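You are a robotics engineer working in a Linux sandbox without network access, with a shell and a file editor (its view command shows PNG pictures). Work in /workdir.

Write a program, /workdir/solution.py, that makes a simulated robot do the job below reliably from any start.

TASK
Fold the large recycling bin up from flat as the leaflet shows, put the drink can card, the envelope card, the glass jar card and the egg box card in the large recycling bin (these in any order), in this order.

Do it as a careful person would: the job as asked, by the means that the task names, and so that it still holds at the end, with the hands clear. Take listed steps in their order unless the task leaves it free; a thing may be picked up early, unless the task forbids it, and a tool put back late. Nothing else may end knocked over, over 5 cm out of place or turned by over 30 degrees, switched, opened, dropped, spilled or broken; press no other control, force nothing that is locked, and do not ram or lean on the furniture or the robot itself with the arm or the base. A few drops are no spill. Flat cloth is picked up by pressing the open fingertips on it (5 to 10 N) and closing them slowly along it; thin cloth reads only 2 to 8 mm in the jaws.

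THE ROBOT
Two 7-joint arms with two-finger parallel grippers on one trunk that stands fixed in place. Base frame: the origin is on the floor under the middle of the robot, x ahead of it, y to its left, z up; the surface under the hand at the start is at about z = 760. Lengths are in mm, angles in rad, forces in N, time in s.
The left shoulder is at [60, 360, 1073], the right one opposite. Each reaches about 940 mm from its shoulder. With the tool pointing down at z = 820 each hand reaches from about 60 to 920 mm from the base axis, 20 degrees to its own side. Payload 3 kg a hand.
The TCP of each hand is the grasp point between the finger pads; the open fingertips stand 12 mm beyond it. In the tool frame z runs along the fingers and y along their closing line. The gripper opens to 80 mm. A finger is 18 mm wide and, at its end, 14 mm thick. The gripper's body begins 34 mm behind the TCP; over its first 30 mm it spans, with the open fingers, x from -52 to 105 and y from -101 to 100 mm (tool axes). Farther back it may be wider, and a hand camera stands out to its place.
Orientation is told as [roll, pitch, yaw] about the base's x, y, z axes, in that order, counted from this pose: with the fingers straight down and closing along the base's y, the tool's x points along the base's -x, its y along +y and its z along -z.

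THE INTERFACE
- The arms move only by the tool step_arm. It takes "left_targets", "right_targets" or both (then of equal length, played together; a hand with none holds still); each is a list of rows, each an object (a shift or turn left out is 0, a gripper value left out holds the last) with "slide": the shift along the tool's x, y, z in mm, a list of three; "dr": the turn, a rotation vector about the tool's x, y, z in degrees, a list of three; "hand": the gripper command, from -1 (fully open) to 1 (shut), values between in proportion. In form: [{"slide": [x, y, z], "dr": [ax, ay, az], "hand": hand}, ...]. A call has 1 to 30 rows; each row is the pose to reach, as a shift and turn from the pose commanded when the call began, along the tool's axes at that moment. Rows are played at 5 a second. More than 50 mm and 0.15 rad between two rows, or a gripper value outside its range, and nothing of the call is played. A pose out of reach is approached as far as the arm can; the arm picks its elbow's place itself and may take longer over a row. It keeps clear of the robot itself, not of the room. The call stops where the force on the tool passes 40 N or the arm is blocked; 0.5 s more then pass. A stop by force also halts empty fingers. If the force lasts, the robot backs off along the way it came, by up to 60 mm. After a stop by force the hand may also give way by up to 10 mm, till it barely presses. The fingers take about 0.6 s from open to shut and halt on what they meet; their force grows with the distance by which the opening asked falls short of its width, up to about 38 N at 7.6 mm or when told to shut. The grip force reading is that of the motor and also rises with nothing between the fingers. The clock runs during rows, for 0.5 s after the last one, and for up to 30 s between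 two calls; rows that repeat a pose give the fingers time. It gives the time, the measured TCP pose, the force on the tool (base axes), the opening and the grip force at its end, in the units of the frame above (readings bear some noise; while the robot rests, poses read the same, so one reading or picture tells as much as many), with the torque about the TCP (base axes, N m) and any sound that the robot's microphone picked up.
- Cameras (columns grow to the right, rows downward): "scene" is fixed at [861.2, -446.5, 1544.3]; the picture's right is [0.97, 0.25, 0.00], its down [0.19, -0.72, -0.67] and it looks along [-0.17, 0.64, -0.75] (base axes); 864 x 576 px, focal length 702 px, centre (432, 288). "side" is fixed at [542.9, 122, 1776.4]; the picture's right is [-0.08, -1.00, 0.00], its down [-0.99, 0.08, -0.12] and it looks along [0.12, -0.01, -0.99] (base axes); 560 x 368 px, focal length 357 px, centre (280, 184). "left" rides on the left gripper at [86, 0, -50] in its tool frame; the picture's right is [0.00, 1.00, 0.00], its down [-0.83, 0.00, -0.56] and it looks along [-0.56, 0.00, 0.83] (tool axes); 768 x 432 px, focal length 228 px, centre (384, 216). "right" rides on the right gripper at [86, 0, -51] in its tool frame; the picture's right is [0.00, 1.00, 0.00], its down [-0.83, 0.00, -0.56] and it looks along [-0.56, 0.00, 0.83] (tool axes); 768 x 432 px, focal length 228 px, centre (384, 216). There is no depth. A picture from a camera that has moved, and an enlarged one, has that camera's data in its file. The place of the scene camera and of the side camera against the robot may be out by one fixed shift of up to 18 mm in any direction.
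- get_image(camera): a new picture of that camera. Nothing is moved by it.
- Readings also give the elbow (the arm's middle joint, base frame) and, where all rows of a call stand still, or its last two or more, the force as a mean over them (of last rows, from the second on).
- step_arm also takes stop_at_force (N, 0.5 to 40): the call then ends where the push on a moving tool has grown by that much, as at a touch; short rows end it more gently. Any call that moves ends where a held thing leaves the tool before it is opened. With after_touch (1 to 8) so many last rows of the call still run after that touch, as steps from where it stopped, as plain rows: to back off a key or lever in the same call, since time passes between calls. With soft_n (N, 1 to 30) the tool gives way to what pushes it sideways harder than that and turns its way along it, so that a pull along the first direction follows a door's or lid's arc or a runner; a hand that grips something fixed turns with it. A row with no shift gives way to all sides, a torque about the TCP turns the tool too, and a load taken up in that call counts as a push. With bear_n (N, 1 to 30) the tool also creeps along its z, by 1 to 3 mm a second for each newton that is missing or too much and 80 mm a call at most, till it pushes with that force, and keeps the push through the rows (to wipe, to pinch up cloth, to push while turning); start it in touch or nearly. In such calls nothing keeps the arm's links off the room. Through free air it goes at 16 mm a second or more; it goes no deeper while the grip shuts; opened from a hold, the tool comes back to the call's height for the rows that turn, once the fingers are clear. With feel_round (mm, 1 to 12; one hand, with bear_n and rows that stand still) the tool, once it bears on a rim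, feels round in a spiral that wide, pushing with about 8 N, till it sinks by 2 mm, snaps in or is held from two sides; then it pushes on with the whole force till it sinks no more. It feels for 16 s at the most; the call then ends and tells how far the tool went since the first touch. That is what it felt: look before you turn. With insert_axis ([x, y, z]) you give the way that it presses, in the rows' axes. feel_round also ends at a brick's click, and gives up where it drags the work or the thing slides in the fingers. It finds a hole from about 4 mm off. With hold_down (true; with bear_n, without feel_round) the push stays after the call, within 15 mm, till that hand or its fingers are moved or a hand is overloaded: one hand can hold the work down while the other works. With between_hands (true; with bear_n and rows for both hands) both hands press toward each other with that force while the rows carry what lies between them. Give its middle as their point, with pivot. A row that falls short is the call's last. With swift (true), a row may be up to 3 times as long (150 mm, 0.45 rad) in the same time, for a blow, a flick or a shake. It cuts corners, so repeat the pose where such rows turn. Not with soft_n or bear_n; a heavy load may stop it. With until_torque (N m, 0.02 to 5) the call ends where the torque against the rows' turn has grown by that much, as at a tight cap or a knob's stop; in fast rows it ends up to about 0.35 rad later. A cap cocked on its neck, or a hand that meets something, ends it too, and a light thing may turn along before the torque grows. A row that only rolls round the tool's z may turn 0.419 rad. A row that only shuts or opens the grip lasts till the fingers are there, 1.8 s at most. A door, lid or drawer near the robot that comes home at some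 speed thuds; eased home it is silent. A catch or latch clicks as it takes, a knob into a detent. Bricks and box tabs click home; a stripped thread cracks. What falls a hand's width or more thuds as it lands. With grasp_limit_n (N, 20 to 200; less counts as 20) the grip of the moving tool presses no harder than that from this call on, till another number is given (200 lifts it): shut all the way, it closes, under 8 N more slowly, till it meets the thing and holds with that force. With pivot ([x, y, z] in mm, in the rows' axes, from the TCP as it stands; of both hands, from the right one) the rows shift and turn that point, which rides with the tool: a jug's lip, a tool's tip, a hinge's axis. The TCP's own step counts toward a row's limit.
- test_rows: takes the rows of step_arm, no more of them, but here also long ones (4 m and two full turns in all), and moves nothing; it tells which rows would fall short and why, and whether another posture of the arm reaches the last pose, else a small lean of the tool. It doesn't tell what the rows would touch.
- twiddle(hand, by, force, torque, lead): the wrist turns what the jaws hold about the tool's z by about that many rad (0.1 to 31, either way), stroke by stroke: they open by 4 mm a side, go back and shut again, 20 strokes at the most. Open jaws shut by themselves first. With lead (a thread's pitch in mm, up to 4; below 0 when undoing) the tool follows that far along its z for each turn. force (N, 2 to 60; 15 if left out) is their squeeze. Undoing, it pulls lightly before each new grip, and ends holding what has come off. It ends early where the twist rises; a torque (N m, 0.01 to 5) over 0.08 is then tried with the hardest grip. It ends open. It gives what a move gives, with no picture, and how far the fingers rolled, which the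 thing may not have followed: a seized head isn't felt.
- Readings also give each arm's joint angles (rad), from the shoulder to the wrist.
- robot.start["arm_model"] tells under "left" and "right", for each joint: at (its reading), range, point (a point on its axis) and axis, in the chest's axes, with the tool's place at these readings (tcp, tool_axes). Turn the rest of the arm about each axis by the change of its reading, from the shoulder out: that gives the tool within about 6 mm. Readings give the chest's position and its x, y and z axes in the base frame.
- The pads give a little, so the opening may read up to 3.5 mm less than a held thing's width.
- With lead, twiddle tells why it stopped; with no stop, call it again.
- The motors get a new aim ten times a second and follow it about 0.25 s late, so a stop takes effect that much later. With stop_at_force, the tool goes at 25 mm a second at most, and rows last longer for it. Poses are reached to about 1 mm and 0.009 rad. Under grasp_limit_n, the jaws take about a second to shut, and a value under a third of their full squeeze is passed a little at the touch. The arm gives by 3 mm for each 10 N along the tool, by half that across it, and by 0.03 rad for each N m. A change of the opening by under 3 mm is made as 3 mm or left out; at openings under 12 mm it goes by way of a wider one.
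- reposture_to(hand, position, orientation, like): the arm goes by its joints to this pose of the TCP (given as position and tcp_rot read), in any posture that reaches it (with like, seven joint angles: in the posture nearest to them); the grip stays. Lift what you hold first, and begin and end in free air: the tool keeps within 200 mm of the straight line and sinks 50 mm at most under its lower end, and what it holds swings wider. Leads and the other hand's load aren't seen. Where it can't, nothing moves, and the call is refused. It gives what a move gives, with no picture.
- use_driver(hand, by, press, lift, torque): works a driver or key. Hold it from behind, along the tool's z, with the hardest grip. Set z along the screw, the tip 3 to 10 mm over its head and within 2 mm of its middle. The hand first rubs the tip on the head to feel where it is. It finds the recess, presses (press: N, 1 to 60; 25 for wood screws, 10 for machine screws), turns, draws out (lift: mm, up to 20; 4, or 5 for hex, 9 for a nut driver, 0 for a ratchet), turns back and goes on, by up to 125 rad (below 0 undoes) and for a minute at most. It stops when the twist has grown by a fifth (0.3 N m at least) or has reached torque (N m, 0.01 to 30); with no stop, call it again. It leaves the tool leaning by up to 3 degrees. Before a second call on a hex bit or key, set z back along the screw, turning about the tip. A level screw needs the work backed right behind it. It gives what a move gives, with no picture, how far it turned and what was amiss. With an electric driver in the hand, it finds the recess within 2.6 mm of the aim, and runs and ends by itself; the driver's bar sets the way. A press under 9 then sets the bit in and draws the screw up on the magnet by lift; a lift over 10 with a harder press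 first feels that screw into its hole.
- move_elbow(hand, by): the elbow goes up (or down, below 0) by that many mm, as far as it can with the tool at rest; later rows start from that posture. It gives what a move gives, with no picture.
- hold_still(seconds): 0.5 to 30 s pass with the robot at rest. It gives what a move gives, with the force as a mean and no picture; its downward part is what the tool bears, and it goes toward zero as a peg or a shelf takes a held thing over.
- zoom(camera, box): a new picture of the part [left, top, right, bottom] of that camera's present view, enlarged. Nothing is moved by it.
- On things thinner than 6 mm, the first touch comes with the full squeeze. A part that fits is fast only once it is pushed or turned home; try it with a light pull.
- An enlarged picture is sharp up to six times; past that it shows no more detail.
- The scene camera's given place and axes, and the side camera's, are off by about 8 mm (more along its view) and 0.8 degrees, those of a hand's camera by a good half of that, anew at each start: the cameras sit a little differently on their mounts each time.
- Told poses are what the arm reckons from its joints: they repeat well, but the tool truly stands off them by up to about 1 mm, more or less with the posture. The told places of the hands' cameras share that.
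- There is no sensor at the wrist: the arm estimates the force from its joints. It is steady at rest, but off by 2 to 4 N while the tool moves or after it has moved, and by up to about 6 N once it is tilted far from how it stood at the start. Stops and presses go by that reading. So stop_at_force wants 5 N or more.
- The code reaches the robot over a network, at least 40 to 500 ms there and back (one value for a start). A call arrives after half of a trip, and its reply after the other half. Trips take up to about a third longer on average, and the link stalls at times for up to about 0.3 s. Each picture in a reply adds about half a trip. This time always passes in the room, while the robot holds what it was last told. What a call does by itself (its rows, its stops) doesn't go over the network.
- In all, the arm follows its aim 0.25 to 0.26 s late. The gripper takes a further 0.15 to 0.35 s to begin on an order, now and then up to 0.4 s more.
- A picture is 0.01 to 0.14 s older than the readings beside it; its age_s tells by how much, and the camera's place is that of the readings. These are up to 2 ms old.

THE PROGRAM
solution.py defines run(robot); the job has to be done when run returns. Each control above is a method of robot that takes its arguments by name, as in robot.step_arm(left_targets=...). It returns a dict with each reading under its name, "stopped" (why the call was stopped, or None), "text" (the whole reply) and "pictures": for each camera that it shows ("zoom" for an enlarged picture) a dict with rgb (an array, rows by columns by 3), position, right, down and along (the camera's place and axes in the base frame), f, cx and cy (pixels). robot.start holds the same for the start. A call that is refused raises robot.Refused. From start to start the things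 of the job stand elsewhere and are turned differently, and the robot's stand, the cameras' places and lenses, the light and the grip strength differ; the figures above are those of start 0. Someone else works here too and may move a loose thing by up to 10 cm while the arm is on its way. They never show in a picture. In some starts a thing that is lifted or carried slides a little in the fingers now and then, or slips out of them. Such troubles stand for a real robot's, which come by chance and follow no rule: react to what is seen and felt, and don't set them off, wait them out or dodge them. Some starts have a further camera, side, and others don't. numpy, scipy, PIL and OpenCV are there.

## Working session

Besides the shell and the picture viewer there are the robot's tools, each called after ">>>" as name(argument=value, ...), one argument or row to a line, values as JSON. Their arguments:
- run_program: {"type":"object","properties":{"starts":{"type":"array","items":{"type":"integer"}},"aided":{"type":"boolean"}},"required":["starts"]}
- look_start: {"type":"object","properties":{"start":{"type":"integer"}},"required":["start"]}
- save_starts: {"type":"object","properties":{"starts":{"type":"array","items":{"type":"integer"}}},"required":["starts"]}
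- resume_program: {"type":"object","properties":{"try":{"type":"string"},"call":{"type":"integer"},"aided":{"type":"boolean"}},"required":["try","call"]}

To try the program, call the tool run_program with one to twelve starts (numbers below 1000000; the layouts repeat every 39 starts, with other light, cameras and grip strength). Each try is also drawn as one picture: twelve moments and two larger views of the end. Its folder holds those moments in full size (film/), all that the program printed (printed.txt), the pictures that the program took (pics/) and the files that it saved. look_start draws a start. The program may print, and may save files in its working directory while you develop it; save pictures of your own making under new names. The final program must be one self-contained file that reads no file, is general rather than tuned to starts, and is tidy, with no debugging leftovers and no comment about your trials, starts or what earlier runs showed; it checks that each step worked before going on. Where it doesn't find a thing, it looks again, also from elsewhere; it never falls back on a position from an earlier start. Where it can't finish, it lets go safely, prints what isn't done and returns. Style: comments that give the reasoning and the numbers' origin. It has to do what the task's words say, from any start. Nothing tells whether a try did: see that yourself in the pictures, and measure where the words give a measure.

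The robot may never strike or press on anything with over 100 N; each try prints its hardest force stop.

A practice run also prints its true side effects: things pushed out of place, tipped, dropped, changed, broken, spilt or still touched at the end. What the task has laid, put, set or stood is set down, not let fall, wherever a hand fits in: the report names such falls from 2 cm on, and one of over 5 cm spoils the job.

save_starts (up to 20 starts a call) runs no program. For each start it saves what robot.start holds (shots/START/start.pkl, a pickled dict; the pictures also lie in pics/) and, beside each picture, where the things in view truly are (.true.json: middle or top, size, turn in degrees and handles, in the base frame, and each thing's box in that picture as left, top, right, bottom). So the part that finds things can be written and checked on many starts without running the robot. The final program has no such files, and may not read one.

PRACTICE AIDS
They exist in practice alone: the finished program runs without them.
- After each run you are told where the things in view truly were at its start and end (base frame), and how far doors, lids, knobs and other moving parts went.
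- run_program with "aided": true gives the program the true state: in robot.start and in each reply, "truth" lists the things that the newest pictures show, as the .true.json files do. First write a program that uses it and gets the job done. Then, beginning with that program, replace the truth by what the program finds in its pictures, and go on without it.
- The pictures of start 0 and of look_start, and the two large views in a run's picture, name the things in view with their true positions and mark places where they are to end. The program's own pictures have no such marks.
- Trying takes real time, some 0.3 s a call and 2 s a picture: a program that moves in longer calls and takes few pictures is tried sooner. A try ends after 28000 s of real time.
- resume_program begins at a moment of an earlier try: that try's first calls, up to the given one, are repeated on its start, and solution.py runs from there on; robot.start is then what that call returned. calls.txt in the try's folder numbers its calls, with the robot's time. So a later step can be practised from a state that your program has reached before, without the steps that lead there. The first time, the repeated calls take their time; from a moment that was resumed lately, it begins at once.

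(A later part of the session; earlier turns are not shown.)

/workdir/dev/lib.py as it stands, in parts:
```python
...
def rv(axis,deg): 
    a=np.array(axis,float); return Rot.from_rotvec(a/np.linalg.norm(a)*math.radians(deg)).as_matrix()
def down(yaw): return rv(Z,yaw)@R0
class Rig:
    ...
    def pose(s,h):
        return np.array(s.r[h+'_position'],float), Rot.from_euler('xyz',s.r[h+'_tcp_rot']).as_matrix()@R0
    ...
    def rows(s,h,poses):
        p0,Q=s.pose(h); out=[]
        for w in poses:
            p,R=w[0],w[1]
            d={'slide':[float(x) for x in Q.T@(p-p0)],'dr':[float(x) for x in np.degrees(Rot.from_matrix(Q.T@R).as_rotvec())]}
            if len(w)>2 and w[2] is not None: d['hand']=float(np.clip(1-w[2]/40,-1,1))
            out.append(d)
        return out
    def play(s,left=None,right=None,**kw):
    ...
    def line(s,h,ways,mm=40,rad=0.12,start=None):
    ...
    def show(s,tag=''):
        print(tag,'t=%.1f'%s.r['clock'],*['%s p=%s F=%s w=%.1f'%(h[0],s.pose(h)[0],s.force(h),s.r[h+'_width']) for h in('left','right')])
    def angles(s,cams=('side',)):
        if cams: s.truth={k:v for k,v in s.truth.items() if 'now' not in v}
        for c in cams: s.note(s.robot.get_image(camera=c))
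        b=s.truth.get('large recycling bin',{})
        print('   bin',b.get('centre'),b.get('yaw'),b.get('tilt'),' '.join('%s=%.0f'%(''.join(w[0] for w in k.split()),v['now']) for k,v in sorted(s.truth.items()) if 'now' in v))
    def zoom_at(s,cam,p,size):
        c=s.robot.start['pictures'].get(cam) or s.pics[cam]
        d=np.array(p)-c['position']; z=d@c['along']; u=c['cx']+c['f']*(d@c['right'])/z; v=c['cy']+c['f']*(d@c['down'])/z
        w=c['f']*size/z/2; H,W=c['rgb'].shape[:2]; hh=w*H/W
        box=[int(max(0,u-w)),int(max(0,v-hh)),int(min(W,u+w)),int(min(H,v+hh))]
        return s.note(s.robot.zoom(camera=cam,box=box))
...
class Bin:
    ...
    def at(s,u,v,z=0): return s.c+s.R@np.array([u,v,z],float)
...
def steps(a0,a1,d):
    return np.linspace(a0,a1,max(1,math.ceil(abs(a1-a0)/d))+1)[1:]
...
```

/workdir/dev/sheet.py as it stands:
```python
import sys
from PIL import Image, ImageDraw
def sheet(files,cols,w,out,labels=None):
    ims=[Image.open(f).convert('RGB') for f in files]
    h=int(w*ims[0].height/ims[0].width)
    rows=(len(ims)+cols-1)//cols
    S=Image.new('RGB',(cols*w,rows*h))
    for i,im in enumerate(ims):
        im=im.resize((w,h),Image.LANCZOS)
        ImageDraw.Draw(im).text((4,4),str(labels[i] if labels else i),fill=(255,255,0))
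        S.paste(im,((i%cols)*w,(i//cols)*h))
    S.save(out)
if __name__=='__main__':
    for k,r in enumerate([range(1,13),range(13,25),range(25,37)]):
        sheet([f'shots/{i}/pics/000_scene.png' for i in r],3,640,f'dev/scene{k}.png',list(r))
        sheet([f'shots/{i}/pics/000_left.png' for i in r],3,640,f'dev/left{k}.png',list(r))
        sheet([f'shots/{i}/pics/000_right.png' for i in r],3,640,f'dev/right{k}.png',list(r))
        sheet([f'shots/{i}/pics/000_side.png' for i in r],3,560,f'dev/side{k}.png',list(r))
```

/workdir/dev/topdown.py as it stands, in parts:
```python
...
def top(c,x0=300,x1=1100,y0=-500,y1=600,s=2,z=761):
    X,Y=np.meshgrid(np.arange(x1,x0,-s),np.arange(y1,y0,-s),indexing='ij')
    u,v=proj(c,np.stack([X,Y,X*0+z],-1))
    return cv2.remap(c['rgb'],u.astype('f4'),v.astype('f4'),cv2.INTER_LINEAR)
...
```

View /workdir/start0/pics/000_scene.png

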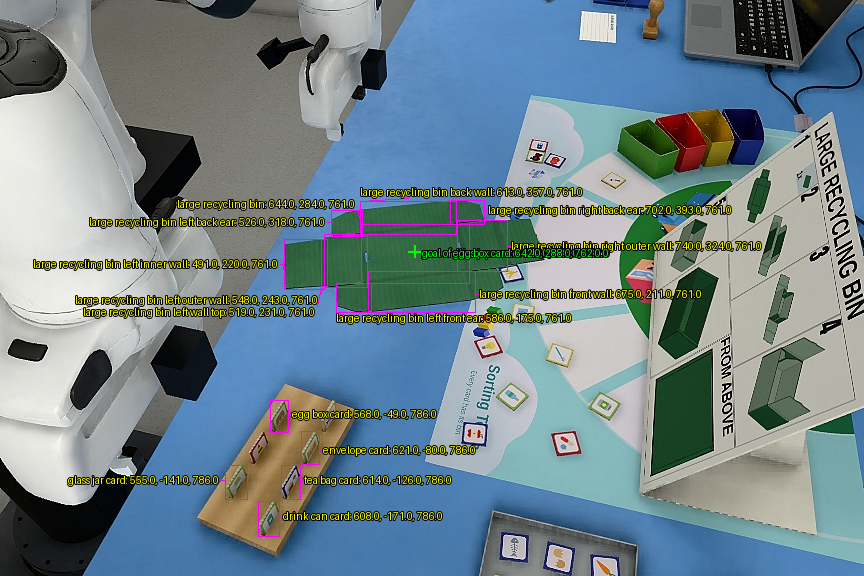

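View /workdir/dev/leaf.png

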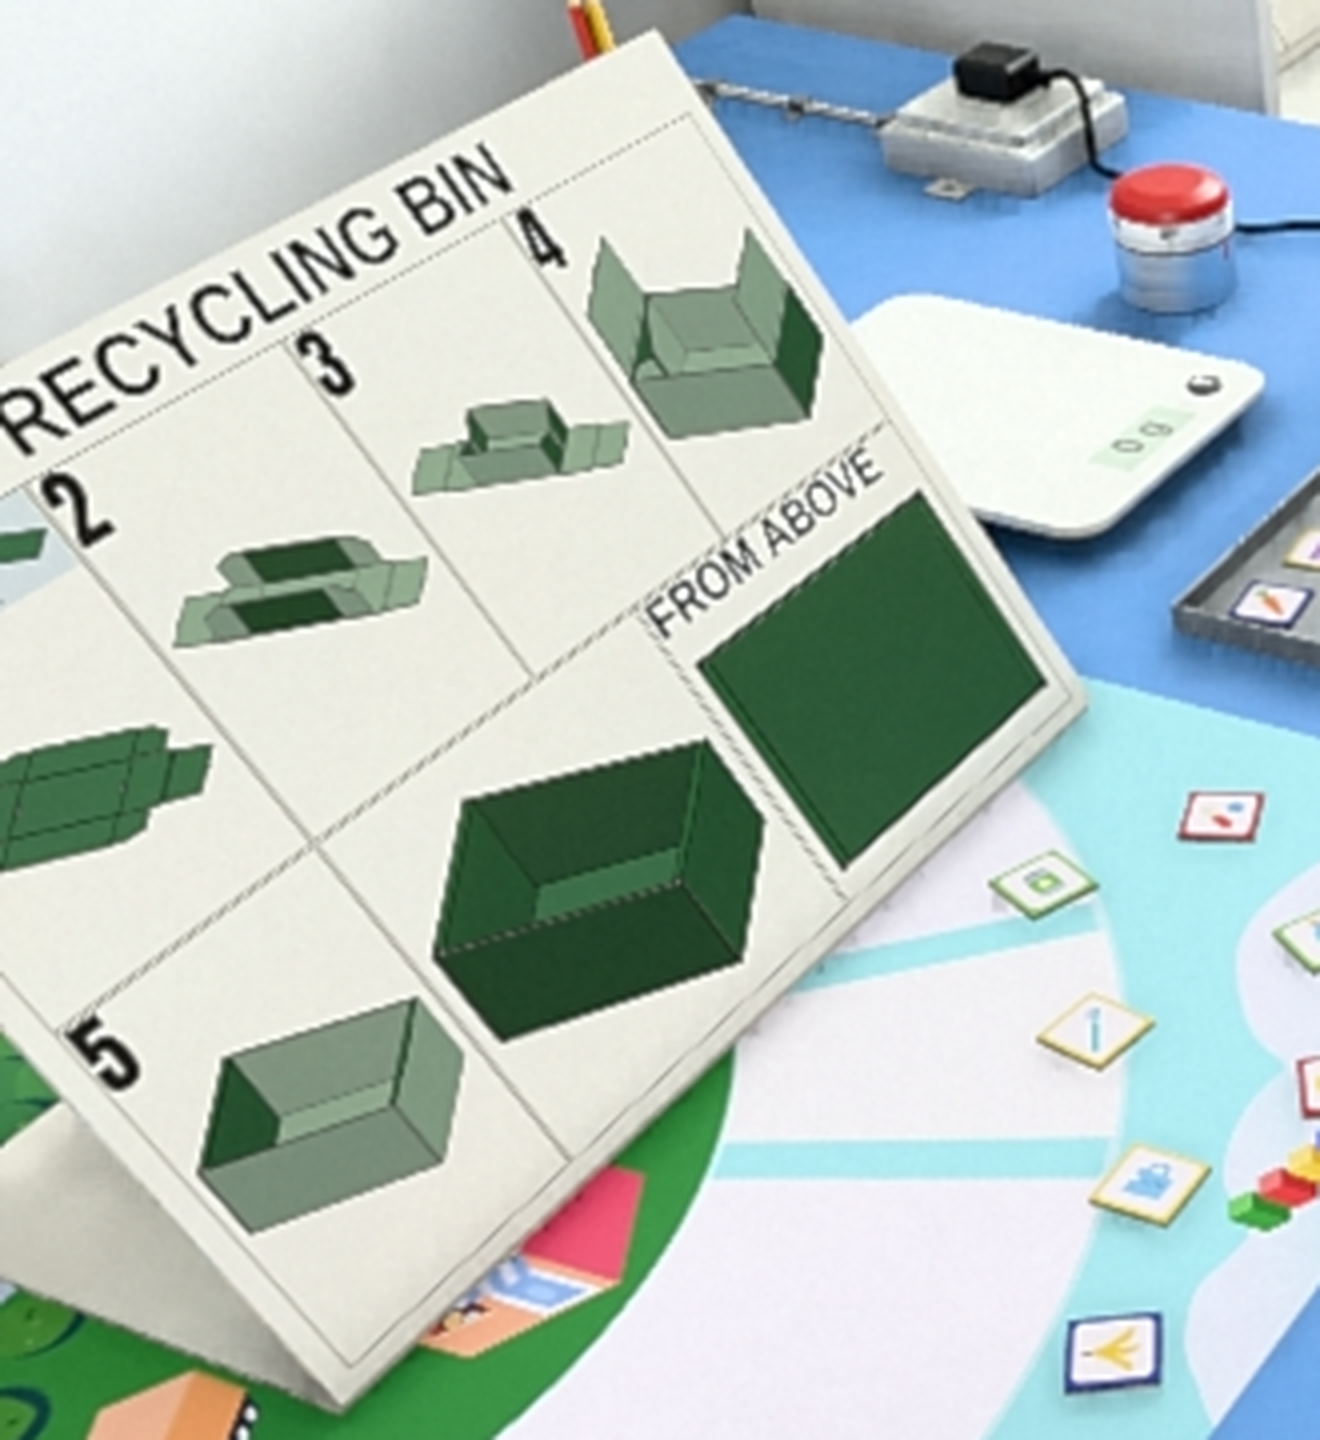

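```bash
cd /workdir; cat dev/e4.py; echo ------; cat dev/e6.py; echo -----; cat dev/mk.sh dev/last.sh dev/zs.py; cat shots/12/pics/000_side.true.json 2>/dev/null | head -c 5000; ls shots/12 shots/12/pics
```

```text
def run(robot):
    g=Rig(robot); B=Bin((719,66),86)
    h='left'
    B=drag(g,h,B,(600,130),90)
    n=B.v; H=B.at(0,51,1)
    p,R=wallpose(H,n,45,30)
    g.go(h,p+n*45+Z*90,R,80); g.show(); print(g.r['left_joint angles'])
    g.go(h,p+n*45-Z*0,R,80); g.show(); print(g.r['left_joint angles'])
    g.go(h,p+n*10-Z*4,R,80,mm=10)
    g.go(h,p,R,80,mm=10); g.show('in')
    g.zoom_at('scene',B.at(0,70,20),300); g.angles([])
    g.play(left=[(p,R,w) for w in (70,60,50,40,30,20,10,0,0)]); g.show('grasp'); print(g.r['left_torque'],g.r['left_gripper_force'])
    g.zoom_at('scene',B.at(0,70,20),300); g.angles([])
    a0=45
    for a1 in (45,70,90,105,115):
        g.play(left=[wallpose(H,n,a,30 if a1<100 else 45)+(0,) for a in steps(a0,a1,5)]); a0=a1
        g.show('fold %d'%a1); print(g.r['left_torque'])
        g.angles(['scene'])
        p,Q=g.pose(h); g.play(left=[(p,Q,w) for w in (20,40,60,80,80)]); g.show('open'); print(g.r['left_torque'])
        g.zoom_at('scene',B.at(0,70,20),300)
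        g.angles([])
        g.note(robot.hold_still(seconds=5)); g.angles([])
        if a1==90: p,Q=wallpose(H,n,90,45)
        g.play(left=[(p,Q,w) for w in (80,60,40,20,0,0)])
    p,Q=g.pose(h); g.play(left=[(p,Q,w) for w in (20,40,60,80,80)])
    g.go(h,p+Z*100)
    g.angles(['scene'])
------
def run(robot):
    g=Rig(robot); h='left'
    def state():
        B=getbin(g); return B,B.v,np.cross(B.v,Z),B.at(0,51,1),g.truth['back wall']['now']
    for tgt,dwell in ((110,0),(110,30),(110,30),(110,60),(110,120),(110,240)):
        B,n,ax,H,a=state()
        p,R=g.pose(h)
        g.play(left=arc(p,R,H,ax,steps(0,tgt-a,6)))
        for _ in range(dwell//30): g.note(robot.hold_still(seconds=30))
        B,n,ax,H,a1=state(); g.show(); print(g.r['left_torque'])
        p,R=g.pose(h)
        g.play(left=arc(p,R,H,ax,steps(0,-25,6)))
        p,R=g.pose(h)
        g.play(left=[(p,R,60)]*3)
        B,n,ax,H,a2=state()
        print('=== max',a1,'rest',a2,'dwell',dwell)
        p,R=wallpose(H,n,max(a2,45),51 if a2>44 else 40)
        g.go(h,p,R,mm=10)
        g.play(left=[(p,R,0)]*3); g.show('regrasp')
    p,R=g.pose(h); g.play(left=[(p,R,60)]*3); g.go(h,p+Z*80)
    for k in range(3):
        g.angles(['scene']); print(g.truth['back wall']['now']); g.note(robot.hold_still(seconds=30))
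-----
#!/bin/bash
cd /workdir; cat dev/lib.py "$@" > solution.py
#!/bin/bash
cd /workdir; d=$(ls -d runs/* | sort -V | tail -1); echo $d; cut -c1-${1:-260} $d/printed.txt
import sys,glob; sys.path.insert(0,'/workdir/dev')
from sheet import sheet
run=sorted(glob.glob(f'/workdir/runs/{int(sys.argv[1]):03d}_*'))[0]
pat=sys.argv[2] if len(sys.argv)>2 else 'zoom'
fs=[f for f in sorted(glob.glob(f'{run}/pics/*_{pat}.png')) if '/000_' not in f]
cols=int(sys.argv[3]) if len(sys.argv)>3 else 3
w=int(sys.argv[4]) if len(sys.argv)>4 else 1500//cols
if len(sys.argv)>5: fs=eval('fs['+sys.argv[5]+']')
sheet(fs,cols,w,'/workdir/dev/t.png',[f.split('/')[-1][:3] for f in fs]); print(len(fs))
{"time_s": 0.0, "things": [{"name": "large recycling bin", "centre": [719.0, 66.0, 761.0], "size": [151.0, 102.0, 2.0], "yaw": 86.0, "tilt": 0, "foot_top_z": [760.0, 762.0], "box": [218, 186, 288, 253]}, {"name": "drink can card", "centre": [648.0, -216.0, 786.0], "size": [30.0, 30.0, 3.0], "yaw": -61.0, "tilt": 90, "foot_top_z": [771.0, 801.0], "box": [310, 315, 325, 321]}, {"name": "large recycling bin", "top": [715.0, 66.0, 762.0], "size": [112.0, 76.0], "yaw": 86.0}, {"name": "envelope card", "centre": [694.0, -296.0, 786.0], "size": [30.0, 30.0, 3.0], "yaw": -61.0, "tilt": 90, "foot_top_z": [771.0, 801.0], "box": [350, 326, 366, 332]}, {"name": "glass jar card", "centre": [708.0, -209.0, 786.0], "size": [30.0, 30.0, 3.0], "yaw": -61.0, "tilt": 90, "foot_top_z": [771.0, 801.0], "box": [325, 293, 340, 299]}, {"name": "egg box card", "centre": [754.0, -289.0, 786.0], "size": [30.0, 30.0, 3.0], "yaw": -61.0, "tilt": 90, "foot_top_z": [771.0, 801.0], "box": [365, 303, 380, 310]}, {"name": "sweet wrapper card", "centre": [716.0, -336.0, 786.0], "size": [30.0, 30.0, 3.0], "yaw": -61.0, "tilt": 90, "foot_top_z":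 [771.0, 801.0], "box": [370, 332, 387, 337]}, {"name": "large recycling bin right back ear", "centre": [648.0, 166.0, 761.0], "handles": [[653.0, 182.0, 761.0]], "moves": "turns", "axis": [1.0, -0.06, 0.0], "pivot": [644.0, 144.0, 761.0], "now": -0.0, "shut_open": [90.0, 0.0], "box": [195, 201, 217, 225]}, {"name": "tea bag card", "centre": [671.0, -256.0, 786.0], "size": [30.0, 30.0, 3.0], "yaw": -61.0, "tilt": 90, "foot_top_z": [771.0, 801.0], "box": [330, 321, 345, 327]}, {"name": "large recycling bin right outer wall", "centre": [726.0, 170.0, 761.0], "moves": "turns", "axis": [1.0, -0.06, 0.0], "pivot": [724.0, 141.0, 761.0], "now": 0.0, "shut_open": [90.0, 0.0], "box": [204, 172, 248, 211]}, {"name": "large recycling bin back wall", "centre": [640.0, 71.0, 761.0], "moves": "turns", "axis": [0.06, 1.0, 0.0], "pivot": [669.0, 69.0, 761.0], "now": -0.0, "shut_open": [90.0, 0.0], "box": [201, 212, 256, 268]}, {"name": "large recycling bin right wall top", "centre": [728.0, 201.0, 761.0], "moves": "turns", "axis": [1.0, -0.06, 0.0], "pivot": [728.0, 198.0, 761.0], "now": -0.0, "shut_open": [90.0, 0.0], "box": [204, 171, 234, 195]}, {"name": "large recycling bin right inner wall", "centre": [730.0, 231.0, 761.0], "handles": [[731.0, 251.0, 761.0]], "moves": "turns", "axis": [1.0, -0.06, 0.0], "pivot": [728.0, 203.0, 761.0], "now": -0.0, "shut_open": [90.0, 0.0], "box": [192, 159, 232, 194]}, {"name": "glue tube card", "centre": [731.0, -249.0, 786.0], "size": [30.0, 30.0, 3.0], "yaw": -61.0, "tilt": 90, "foot_top_z": [771.0, 801.0], "box": [345, 298, 360, 305]}, {"name": "card holder", "centre": [707.0, -262.0, 769.0], "size": [190.0, 100.0, 18.0], "yaw": -61.0, "tilt": 0, "foot_top_z": [760.0, 778.0], "box": [304, 283, 394, 349]}, {"name": "large recycling bin right front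 ear", "centre": [803.0, 156.0, 761.0], "handles": [[800.0, 173.0, 761.0]], "moves": "turns", "axis": [1.0, -0.06, 0.0], "pivot": [804.0, 134.0, 761.0], "now": -0.0, "shut_open": [90.0, 0.0], "box": [239, 166, 264, 186]}]}shots/12:
pics
start.pkl

shots/12/pics:
000_left.json
000_left.png
000_left.true.json
000_right.json
000_right.png
000_right.true.json
000_scene.json
000_scene.png
000_scene.true.json
000_side.json
000_side.png
000_side.true.json
```

```bash
cd /workdir; cat dev/summ.py dev/topdown.py dev/sheet.py; python3 - <<'E'
import pickle,json
s=pickle.load(open('shots/12/start.pkl','rb'))
print(s.keys()); print(json.dumps(s['arm_model'],default=lambda a:a.tolist())[:3000])
E
```

```text
import pickle,json,glob,numpy as np
for i in range(39):
    s=pickle.load(open(f'shots/{i}/start.pkl','rb'))
    th={}
    for f in glob.glob(f'shots/{i}/pics/*.true.json'):
        for t in json.load(open(f))['things']:
            k=t['name']+('_goal' if 'top' in t else '')
            th[k]=t
    b=th['large recycling bin']
    print(i,list(s['pictures']),'L',s['left_position'],'R',s['right_position'],'chest',s['chest position'], np.round(s['chest axes'][0],2))
    print('    bin',b['centre'],b['size'],b['yaw'],'cam',s['pictures']['scene']['position'],s['pictures']['scene']['f'])
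    print('    ',[(k[:-5],t['centre'],t['yaw'],t['size']) for k,t in th.items() if k.endswith('card')])
import pickle,numpy as np,cv2,json,glob
def proj(c,P):
    d=P-c['position']; z=d@c['along']
    return c['cx']+c['f']*(d@c['right'])/z, c['cy']+c['f']*(d@c['down'])/z
def top(c,x0=300,x1=1100,y0=-500,y1=600,s=2,z=761):
    X,Y=np.meshgrid(np.arange(x1,x0,-s),np.arange(y1,y0,-s),indexing='ij')
    u,v=proj(c,np.stack([X,Y,X*0+z],-1))
    return cv2.remap(c['rgb'],u.astype('f4'),v.astype('f4'),cv2.INTER_LINEAR)
if __name__=='__main__':
    T=[]
    for i in range(39):
        s=pickle.load(open(f'shots/{i}/start.pkl','rb'))
        im=top(s['pictures']['side'],s=3).copy()
        for x in range(400,1100,100): cv2.line(im,(0,(1100-x)//3),(10,(1100-x)//3),(255,255,0),1)
        cv2.line(im,(200,250),(200,267),(255,255,0),1)
        cv2.putText(im,str(i),(14,20),0,0.6,(255,0,0),2); T.append(im)
        # edge
        c=s['pictures']['left']; t=top(c,x0=300,x1=700,y0=350,y1=600,s=1,z=760).astype(int)
        b=((t[...,2]-t[...,0])>35).mean(1); k=np.nonzero(b>0.4)[0]
        print(i,700-k.max() if len(k) else None,end='; ')
    T.append(T[0]*0)
    for k in range(2):
        cv2.imwrite(f'dev/top{k}.png',np.vstack([np.hstack(T[20*k+5*r:20*k+5*r+5]) for r in range(4)])[...,::-1])
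import sys
from PIL import Image, ImageDraw
def sheet(files,cols,w,out,labels=None):
    ims=[Image.open(f).convert('RGB') for f in files]
    h=int(w*ims[0].height/ims[0].width)
    rows=(len(ims)+cols-1)//cols
    S=Image.new('RGB',(cols*w,rows*h))
    for i,im in enumerate(ims):
        im=im.resize((w,h),Image.LANCZOS)
        ImageDraw.Draw(im).text((4,4),str(labels[i] if labels else i),fill=(255,255,0))
        S.paste(im,((i%cols)*w,(i//cols)*h))
    S.save(out)
if __name__=='__main__':
    for k,r in enumerate([range(1,13),range(13,25),range(25,37)]):
        sheet([f'shots/{i}/pics/000_scene.png' for i in r],3,640,f'dev/scene{k}.png',list(r))
        sheet([f'shots/{i}/pics/000_left.png' for i in r],3,640,f'dev/left{k}.png',list(r))
        sheet([f'shots/{i}/pics/000_right.png' for i in r],3,640,f'dev/right{k}.png',list(r))
        sheet([f'shots/{i}/pics/000_side.png' for i in r],3,560,f'dev/side{k}.png',list(r))
dict_keys(['stopped', 'text', 'clock', 'left_position', 'left_tcp_rot', 'left_force', 'left_torque', 'left_width', 'left_gripper_force', 'left_joint angles', 'left_elbow', 'right_position', 'right_tcp_rot', 'right_force', 'right_torque', 'right_width', 'right_gripper_force', 'right_joint angles', 'right_elbow', 'chest position', 'chest axes', 'pictures', 'arm_model'])
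{"left": {"at": [0.27576, 0.22672, 0.07295, 1.72788, -0.01815, 1.18595, 0.35238], "range": [[-2.86234, 2.86234], [-1.72788, 1.72788], [-2.86234, 2.86234], [0.10472, 3.03687], [-2.86234, 2.86234], [-0.57596, 3.12414], [-3.64774, 2.07694]], "point": [[60.0, 360.0, 0.0], [60.0, 360.0, 0.0], [128.3, 340.7, 307.9], [203.8, 313.1, 289.4], [567.4, 180.5, 222.4], [567.4, 180.5, 222.4], [650.2, 150.0, 115.6]], "axis": [[0.0, 0.0, -1.0], [0.2722, 0.9622, 0.0], [-0.2162, 0.0612, -0.9744], [0.3399, 0.9403, -0.0164], [-0.8702, 0.3211, 0.3737], [0.3464, 0.9381, 0.0005], [-0.0019, 0.0002, 1.0]], "slides": [false, false, false, false, false, false, false], "tcp": [650.4, 149.9, 15.6], "tool_axes": [[-1.0, 0.0012, -0.0019], [0.0012, 1.0, -0.0002], [0.0019, -0.0002, -1.0]]}, "right": {"at": [-0.05027, -0.08238, 0.00908, 2.14518, 0.0007, 1.07861, -0.04102], "range": [[-2.86234, 2.86234], [-1.72788, 1.72788], [-2.86234, 2.86234], [0.10472, 3.03687], [-2.86234, 2.86234], [-0.57596, 3.12414], [-3.64774, 2.07694]], "point": [[60.0, -360.0, 0.0], [60.0, -360.0, 0.0], [34.0, -358.7, 314.9], [116.2, -362.1, 321.7], [493.3, -377.7, 213.0], [493.3, -377.7, 213.0], [581.2, -381.4, 106.0]], "axis": [[0.0, 0.0, 1.0], [0.0503, 0.9987, 0.0], [-0.0822, 0.0041, 0.9966], [0.0412, 0.9992, -0.0008], [0.8806, -0.0366, -0.4725], [0.0415, 0.9991, -0.0002], [0.0, -0.0002, -1.0]], "slides": [false, false, false, false, false, false, false], "tcp": [581.2, -381.4, 6.0], "tool_axes": [[-1.0, 0.0005, 0.0], [0.0005, 1.0, -0.0002], [0.0, -0.0002, -1.0]]}}
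```

View /workdir/dev/top0.png

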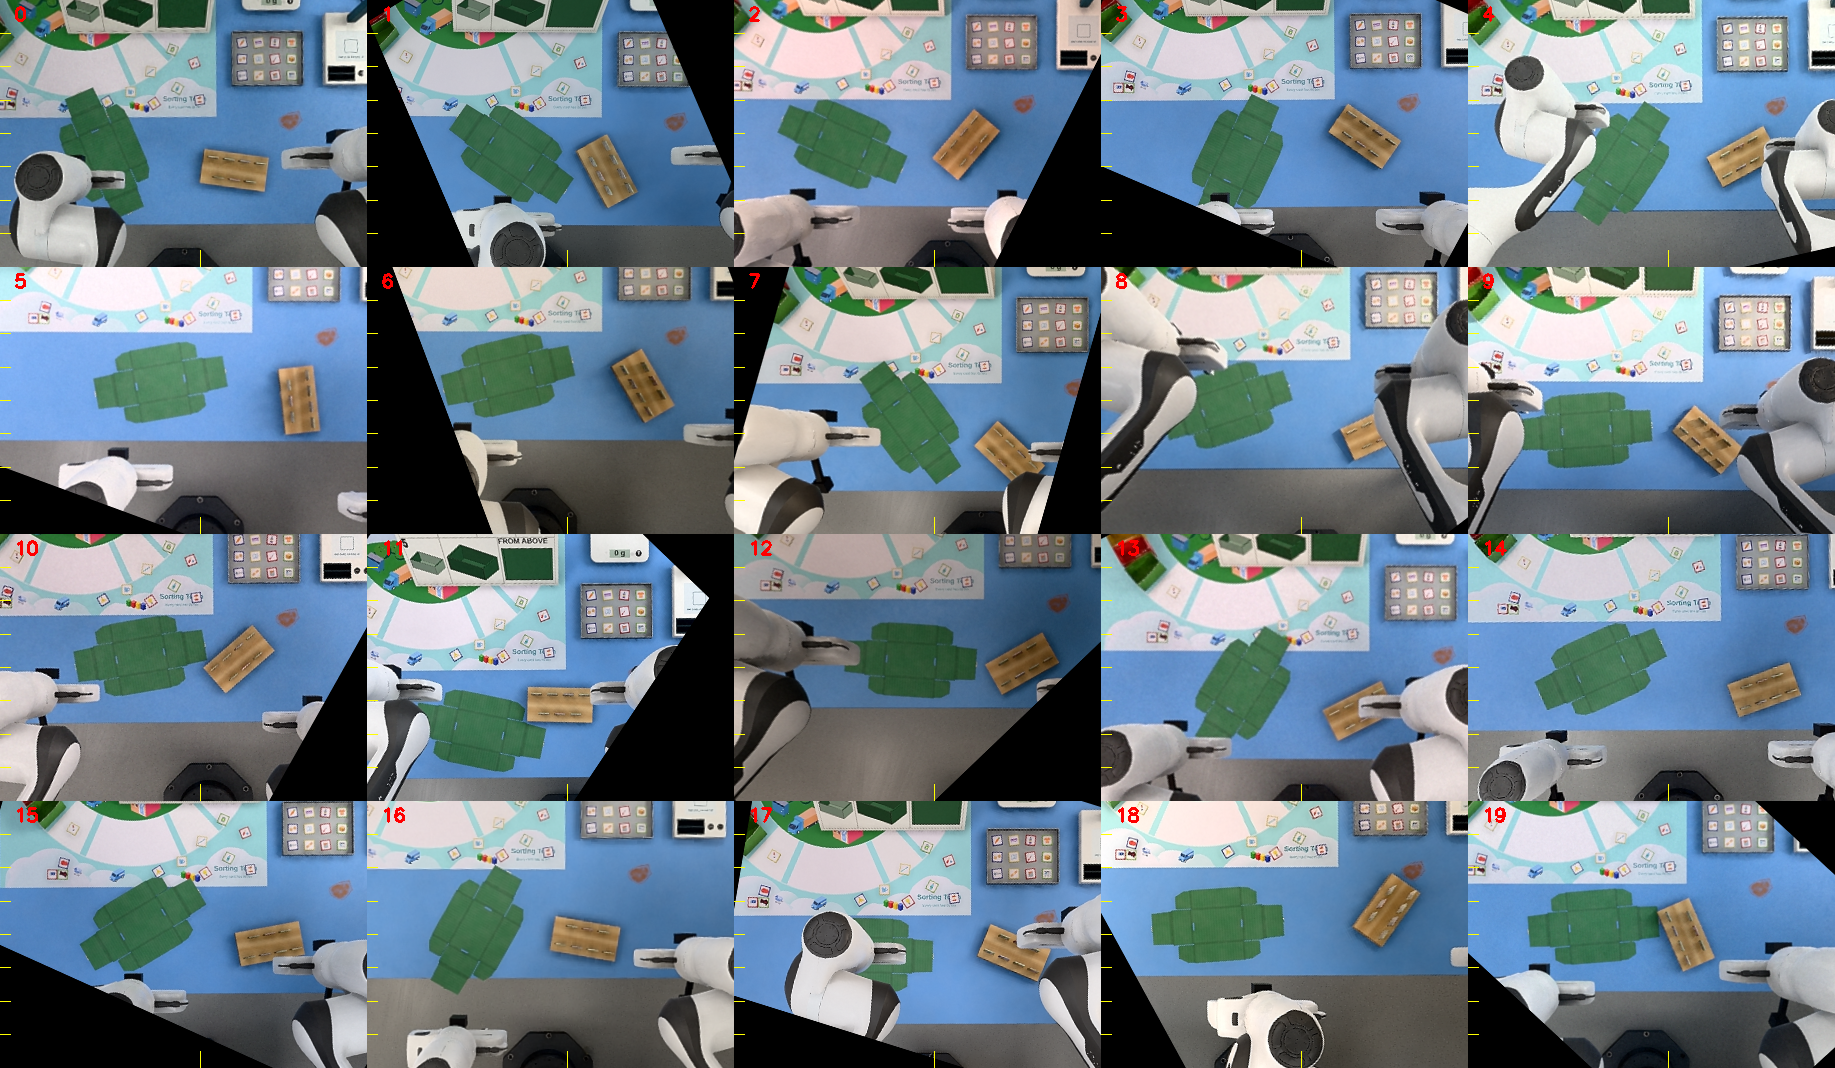

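```bash
cd /workdir; cat > dev/lay.py <<'E'
import pickle,json,glob,numpy as np,sys
sys.path.insert(0,'/workdir/dev')
from topdown import top
def things(i):
    th={}
    for f in glob.glob(f'/workdir/shots/{i}/pics/*.true.json'):
        for t in json.load(open(f))['things']:
            th[t['name']+('_goal' if 'top' in t else '')]=t
    return th
if __name__=='__main__':
  out=[]
  for i in range(39):
    s=pickle.load(open(f'shots/{i}/start.pkl','rb')); th=things(i)
    c=s['pictures']['left']; t=top(c,x0=300,x1=700,y0=350,y1=600,s=1,z=760).astype(int)
    b=((t[...,2]-t[...,0])>35).mean(1); k=np.nonzero(b>0.4)[0]; e=700-k.max() if len(k) else 0
    b=th['large recycling bin']; h=th.get('card holder')
    a=np.radians(h['yaw']); ym=h['centre'][1]+95*abs(np.sin(a))+50*abs(np.cos(a))
    print(i,'edge',e,'bin',b['centre'][:2],b['yaw'],'holder',h['centre'][:2],h['yaw'],'ymax %.0f'%ym, 'reachR %.0f'%np.hypot(e+130-60,ym+240+360))
    out.append((int(e),ym))
  json.dump(out,open('dev/lay.json','w'))
E
python3 dev/lay.py
```

```text
Traceback (most recent call last):
  File "/workdir/dev/lay.py", line 17, in <module>
    a=np.radians(h['yaw']); ym=h['centre'][1]+95*abs(np.sin(a))+50*abs(np.cos(a))
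                 ~^^^^^^^
TypeError: 'NoneType' object is not subscriptable
```

```bash
cd /workdir; python3 - <<'E'
s=open('dev/lay.py').read()
s=s.replace("h=th.get('card holder')\n","h=th.get('card holder')\n    if h is None:\n        cs=[t for k,t in th.items() if k.endswith(' card')]; h={'centre':list(np.mean([t['centre'] for t in cs],0).round()),'yaw':cs[0]['yaw']}\n")
open('dev/lay.py','w').write(s)
E
python3 dev/lay.py
```

```text
0 edge 426 bin [644.0, 284.0] 23.0 holder [np.float64(593.0), np.float64(-113.0)] 82.0 ymax -12 reachR 769
1 edge 426 bin [640.0, 166.0] -124.0 holder [591.0, -112.0] 29.0 ymax -22 reachR 761
2 edge 474 bin [665.0, 274.0] -113.0 holder [664.0, -96.0] 140.0 ymax 3 reachR 812
3 edge 479 bin [624.0, 191.0] 154.0 holder [688.0, -185.0] 55.0 ymax -79 reachR 757
4 edge 503 bin [620.0, 141.0] 146.0 holder [634.0, -219.0] -61.0 ymax -112 reachR 753
5 edge 569 bin [752.0, 119.0] -80.0 holder [702.0, -285.0] 7.0 ymax -224 reachR 742
6 edge 573 bin [770.0, 176.0] 103.0 holder [740.0, -215.0] -149.0 ymax -123 reachR 800
7 edge 442 bin [633.0, 70.0] -144.0 holder [np.float64(530.0), np.float64(-240.0)] 47.0 ymax -136 reachR 691
8 edge 511 bin [668.0, 218.0] 108.0 holder [586.0, -227.0] 114.0 ymax -120 reachR 754
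9 edge 433 bin [606.0, 244.0] 94.0 holder [576.0, -113.0] -131.0 ymax -8 reachR 776
10 edge 532 bin [729.0, 167.0] 99.0 holder [716.0, -124.0] 131.0 ymax -19 reachR 836
11 edge 453 bin [520.0, 258.0] 78.0 holder [np.float64(615.0), np.float64(52.0)] 88.0 ymax 149 reachR 913
12 edge 586 bin [719.0, 66.0] 86.0 holder [707.0, -262.0] -61.0 ymax -155 reachR 793
13 edge 429 bin [636.0, 174.0] 148.0 holder [572.0, -169.0] 117.0 ymax -62 reachR 734
14 edge 517 bin [710.0, 204.0] 114.0 holder [648.0, -272.0] -70.0 ymax -166 reachR 730
15 edge 525 bin [738.0, 172.0] 120.0 holder [677.0, -202.0] -80.0 ymax -100 reachR 777
16 edge 559 bin [722.0, 261.0] -29.0 holder [696.0, -56.0] -100.0 ymax 46 reachR 902
17 edge 463 bin [634.0, 206.0] 89.0 holder [np.float64(646.0), np.float64(-216.0)] -113.0 ymax -109 reachR 725
18 edge 568 bin [730.0, 256.0] -86.0 holder [770.0, -234.0] -36.0 ymax -138 reachR 788
19 edge 524 bin [723.0, 225.0] -86.0 holder [698.0, -45.0] -156.0 ymax 39 reachR 873
20 edge 483 bin [670.0, 137.0] -148.0 holder [613.0, -187.0] -13.0 ymax -117 reachR 734
21 edge 383 bin [589.0, 225.0] -4.0 holder [516.0, -192.0] -12.0 ymax -123 reachR 658
22 edge 514 bin [747.0, 343.0] -46.0 holder [702.0, -91.0] -88.0 ymax 6 reachR 841
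23 edge 447 bin [584.0, 58.0] -68.0 holder [np.float64(633.0), np.float64(-250.0)] -103.0 ymax -146 reachR 688
24 edge 488 bin [519.0, 224.0] 78.0 holder [496.0, -121.0] 108.0 ymax -15 reachR 808
25 edge 519 bin [599.0, 113.0] -43.0 holder [571.0, -157.0] 8.0 ymax -94 reachR 776
26 edge 422 bin [651.0, 183.0] 110.0 holder [594.0, -232.0] -89.0 ymax -136 reachR 676
27 edge 384 bin [559.0, 176.0] 36.0 holder [498.0, -169.0] 73.0 ymax -64 reachR 703
28 edge 479 bin [625.0, 224.0] 68.0 holder [625.0, -81.0] -82.0 ymax 20 reachR 828
29 edge 417 bin [659.0, 117.0] -175.0 holder [598.0, -323.0] -95.0 ymax -224 reachR 615
30 edge 528 bin [681.0, 96.0] -161.0 holder [652.0, -141.0] 127.0 ymax -35 reachR 823
31 edge 481 bin [702.0, 229.0] -180.0 holder [680.0, -72.0] 19.0 ymax 6 reachR 819
32 edge 525 bin [702.0, 213.0] -97.0 holder [646.0, -134.0] -173.0 ymax -73 reachR 795
33 edge 531 bin [743.0, 199.0] 55.0 holder [np.float64(746.0), np.float64(-172.0)] -161.0 ymax -94 reachR 786
34 edge 436 bin [632.0, 364.0] -73.0 holder [571.0, -103.0] 22.0 ymax -21 reachR 769
35 edge 516 bin [736.0, 238.0] 104.0 holder [710.0, -91.0] 147.0 ymax 3 reachR 841
36 edge 436 bin [594.0, 258.0] -92.0 holder [np.float64(534.0), np.float64(-174.0)] 99.0 ymax -72 reachR 731
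37 edge 385 bin [573.0, 141.0] 163.0 holder [np.float64(504.0), np.float64(-136.0)] -5.0 ymax -78 reachR 693
38 edge 380 bin [584.0, 306.0] -175.0 holder [585.0, -158.0] 55.0 ymax -52 reachR 709
```

```bash
cd /workdir; cat > dev/e7.py <<'E'
def run(robot):
    g=Rig(robot); Y=np.array([0,1.,0]); X=np.array([1.,0,0])
    first=True
    for name,yl,tl,yr,tr,dx in (('thin/thin',-90,0,90,0,0),('thin15/thin15',-90,15,90,15,0),('thin0/thin15',-90,0,90,15,0),('thin0/thin30',-90,0,90,30,0),('thin0/camup30',-90,0,-90,30,0),('thin0/camup45',-90,0,-90,45,0),
                           ('wide0/thin0',0,0,90,0,0),('wide0/thin20',0,0,90,20,0),('wide0/thin30',0,0,90,30,0),('wide0/thin45',0,0,90,45,0),('wide0/camup45',0,0,-90,45,0),
                           ('wide0/thin30 dx-50',0,0,90,30,-50),('wide0/thin30 dx+50',0,0,90,30,50),('wide0/wide0',0,0,0,0,0),('wide0/wide25',0,0,0,25,0),('wide15/wide25',0,15,0,25,0)):
        RL=rv(X,-tl)@down(yl); RR=rv(X,tr)@down(yr)
        ds=list(range(290,-1,-10))
        L=[(np.array([650,d,800.]),RL) for d in ds]; R=[(np.array([650+dx,0,800.]),RR)]*30
        try: r=robot.test_rows(left_targets=g.rows('left',L),right_targets=g.rows('right',R))
        except robot.Refused as e: print(name,'refused',e); continue
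        if first: print(r); first=False
        print(name,'|',r['text'][:400])
E
dev/mk.sh dev/e7.py
```

```text
(no output)
```

>>> run_program(
  starts=[12],
  aided=true,
)

```text
start 12: the program ran to its end; ended at 4 s after 16 calls; force stops 0; side effects: none; picture: runs/014_start12/film.png
truly, at the start (base frame, mm): large recycling bin middle [719.0, 66.0, 761.0], turned 86.0 degrees; drink can card middle [648.0, -216.0, 786.0], turned -61.0 degrees; large recycling bin top [715.0, 66.0, 762.0], turned 86.0 degrees; envelope card middle [694.0, -296.0, 786.0], turned -61.0 degrees; glass jar card middle [708.0, -209.0, 786.0], turned -61.0 degrees; egg box card middle [754.0, -289.0, 786.0], turned -61.0 degrees; sweet wrapper card middle [716.0, -336.0, 786.0], turned -61.0 degrees; large recycling bin right back ear middle [648.0, 166.0, 761.0], turned to -0.0 degrees (shut 90.0, open 0.0); tea bag card middle [671.0, -256.0, 786.0], turned -61.0 degrees; large recycling bin right outer wall middle [726.0, 170.0, 761.0], turned to 0.0 degrees (shut 90.0, open 0.0); large recycling bin back wall middle [640.0, 71.0, 761.0], turned to -0.0 degrees (shut 90.0, open 0.0); large recycling bin right wall top middle [728.0, 201.0, 761.0], turned to -0.0 degrees (shut 90.0, open 0.0); large recycling bin right inner wall middle [730.0, 231.0, 761.0], turned to -0.0 degrees (shut 90.0, open 0.0); glue tube card middle [731.0, -249.0, 786.0], turned -61.0 degrees; card holder middle [707.0, -262.0, 769.0], turned -61.0 degrees; large recycling bin right front ear middle [803.0, 156.0, 761.0], turned to -0.0 degrees (shut 90.0, open 0.0)
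truly, at the end (base frame, mm): large recycling bin middle [719.0, 66.0, 761.0], turned 86.0 degrees; drink can card middle [648.0, -216.0, 786.0], turned -61.0 degrees; large recycling bin top [715.0, 66.0, 762.0], turned 86.0 degrees; envelope card middle [694.0, -296.0, 786.0], turned -61.0 degrees; glass jar card middle [708.0, -209.0, 786.0], turned -61.0 degrees; egg box card middle [754.0, -289.0, 786.0], turned -61.0 degrees; sweet wrapper card middle [716.0, -336.0, 786.0], turned -61.0 degrees; large recycling bin right back ear middle [648.0, 166.0, 761.0], turned to -0.0 degrees (shut 90.0, open 0.0); tea bag card middle [671.0, -256.0, 786.0], turned -61.0 degrees; large recycling bin right outer wall middle [726.0, 170.0, 761.0], turned to 0.0 degrees (shut 90.0, open 0.0); large recycling bin back wall middle [640.0, 71.0, 761.0], turned to -0.0 degrees (shut 90.0, open 0.0); large recycling bin right wall top middle [728.0, 201.0, 761.0], turned to -0.0 degrees (shut 90.0, open 0.0); large recycling bin right inner wall middle [730.0, 231.0, 761.0], turned to -0.0 degrees (shut 90.0, open 0.0); glue tube card middle [731.0, -249.0, 786.0], turned -61.0 degrees; card holder middle [707.0, -262.0, 769.0], turned -61.0 degrees; large recycling bin right front ear middle [803.0, 156.0, 761.0], turned to -0.0 degrees (shut 90.0, open 0.0)
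truly, parts that move: large recycling bin right back ear turns from 90 (shut) to 0 (open) degrees: -0 at the start, -0 to -0 on the way, -0 at the end; large recycling bin right outer wall turns from 90 (shut) to 0 (open) degrees: 0 at the start, 0 to 0 on the way, 0 at the end; large recycling bin back wall turns from 90 (shut) to 0 (open) degrees: -0 at the start, -0 to -0 on the way, -0 at the end; large recycling bin right wall top turns from 90 (shut) to 0 (open) degrees: -0 at the start, -0 to -0 on the way, -0 at the end; large recycling bin right inner wall turns from 90 (shut) to 0 (open) degrees: -0 at the start, -0 to -0 on the way, -0 at the end; large recycling bin right front ear turns from 90 (shut) to 0 (open) degrees: -0 at the start, -0 to -0 on the way, -0 at the end
.0 mm and 0.0 rad; another posture of the arm reaches the last pose)
thin0/thin30 | left hand would fall short: row 28, 29, 30 (row 28: the arm would meet the other arm; short by 10.0 mm and 0.0 rad; another posture of the arm reaches the last pose)
thin0/camup30 | left hand would fall short: row 27, 28, 29, 30 (row 27: the arm would meet the other arm; short by 10.0 mm and 0.0 rad; another posture of the arm reaches the last pose)
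thin0/camup45 | left hand would fall short: row 28, 29, 30 (row 28: the arm would meet the other arm; short by 8.0 mm and 0.0 rad; another posture of the arm reaches the last pose)
wide0/thin0 | left hand would fall short: row 21, 22, 23, 24, 25, 26, 27, 28, 29, 30 (row 21: the arm would meet the other arm; short by 9.0 mm and 0.0 rad; another posture of the arm reaches the last pose)
wide0/thin20 | left hand would fall short: row 27, 28, 29, 30 (row 27: the arm would meet the other arm; short by 10.0 mm and 0.0 rad; another posture of the arm reaches the last pose)
wide0/thin30 | left hand would fall short: row 28, 29, 30 (row 28: the arm would meet the other arm; short by 10.0 mm and 0.0 rad; another posture of the arm reaches the last pose)
wide0/thin45 | left hand would fall short: row 29, 30 (row 29: the arm would meet the other arm; short by 10.0 mm and 0.0 rad; another posture of the arm reaches the last pose)
wide0/camup45 | left hand would fall short: row 28, 29, 30 (row 28: the arm would meet the other arm; short by 8.0 mm and 0.0 rad; another posture of the arm reaches the last pose)
wide0/thin30 dx-50 | left hand would fall short: row 28, 29, 30 (row 28: the arm would meet the other arm; short by 10.0 mm and 0.0 rad; another posture of the arm reaches the last pose)
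wide0/thin30 dx+50 | left hand would fall short: row 26, 27, 28, 29, 30 (row 26: the arm would meet the other arm; short by 10.0 mm and 0.0 rad; another posture of the arm reaches the last pose)
wide0/wide0 | left hand would fall short: row 21, 22, 23, 24, 25, 26, 27, 28, 29, 30 (row 21: the arm would meet the other arm; short by 9.0 mm and 0.0 rad; another posture of the arm reaches the last pose)
wide0/wide25 | left hand would fall short: row 26, 27, 28, 29, 30 (row 26: the arm would meet the other arm; short by 10.0 mm and 0.0 rad; another posture of the arm reaches the last pose)
wide15/wide25 | left hand would fall short: row 30 (row 30: the arm would meet the other arm; short by 10.0 mm and 0.0 rad; another posture of the arm reaches the last pose)
```

```bash
cd /workdir; cat >> dev/lib.py <<'E'
def tool(cam,lean=None,deg=0):
    """fingers down, camera toward `cam`; the top of the hand leans by deg toward `lean`"""
    x=np.array(cam,float); R=np.column_stack([x,np.cross(-Z,x),-Z])
    return R if not deg else rv(np.cross(Z,lean),deg)@R
def tcp_for(point,R,local): return point-R@np.array(local,float)
def hold(g,B,u,w,N=20,tilt=15):
    R=tool(-B.u,-B.u,tilt); p=tcp_for(B.at(u,0,2),R,(0,0,12))
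    g.play(right=g.line('right',[(p+Z*70,R,w),(p+Z*5,R,w)]))
    g.play(right=[(p+Z*5,R,w)]*6,bear_n=N,hold_down=True); g.show('hold')
def touch(g,h,depth=12):
    p,R=g.pose(h); g.play(**{h:g.line(h,[(p-Z*depth,R)],mm=1.5)},stop_at_force=6); return g.pose(h)[0]
E
cat > dev/e8.py <<'E'
def run(robot):
    g=Rig(robot); B=Bin((719,66),86)
    hold(g,B,-55,60)
    for s in (1,-1):
        n=B.v*s; H=B.at(40,51*s,0)
        R=tool(B.u,-n,2); lead=np.array([0,-14*np.sign(R[:,1]@n),12])
        P=lambda d,z: (tcp_for(H+n*d+Z*z,R,lead),R,0)
        g.play(left=g.line('left',[P(63,90),P(63,5)]))
        p=touch(g,'left'); z0=(p+R@lead)[2]-760; g.show('touch %.2f'%z0)
        g.play(left=g.line('left',[P(54.5,z0)],mm=2)); g.show('pushed'); g.angles(['scene'])
        g.play(left=[P(54.5*math.cos(a),z0+55*math.sin(a)) for a in np.radians(steps(0,20,2.5))]); g.show('20'); g.zoom_at('scene',B.at(0,50*s,20),300); g.angles([])
        g.play(left=[P(54.5*math.cos(a),z0+52*math.sin(a)) for a in np.radians(steps(20,45,4))]); g.show('45'); g.zoom_at('scene',B.at(0,50*s,20),300); g.angles([])
        g.play(left=g.line('left',[P(66,25),P(66,90)],mm=10)); g.angles(['scene','side'])
E
dev/mk.sh dev/e8.py
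```

```text
(no output)
```

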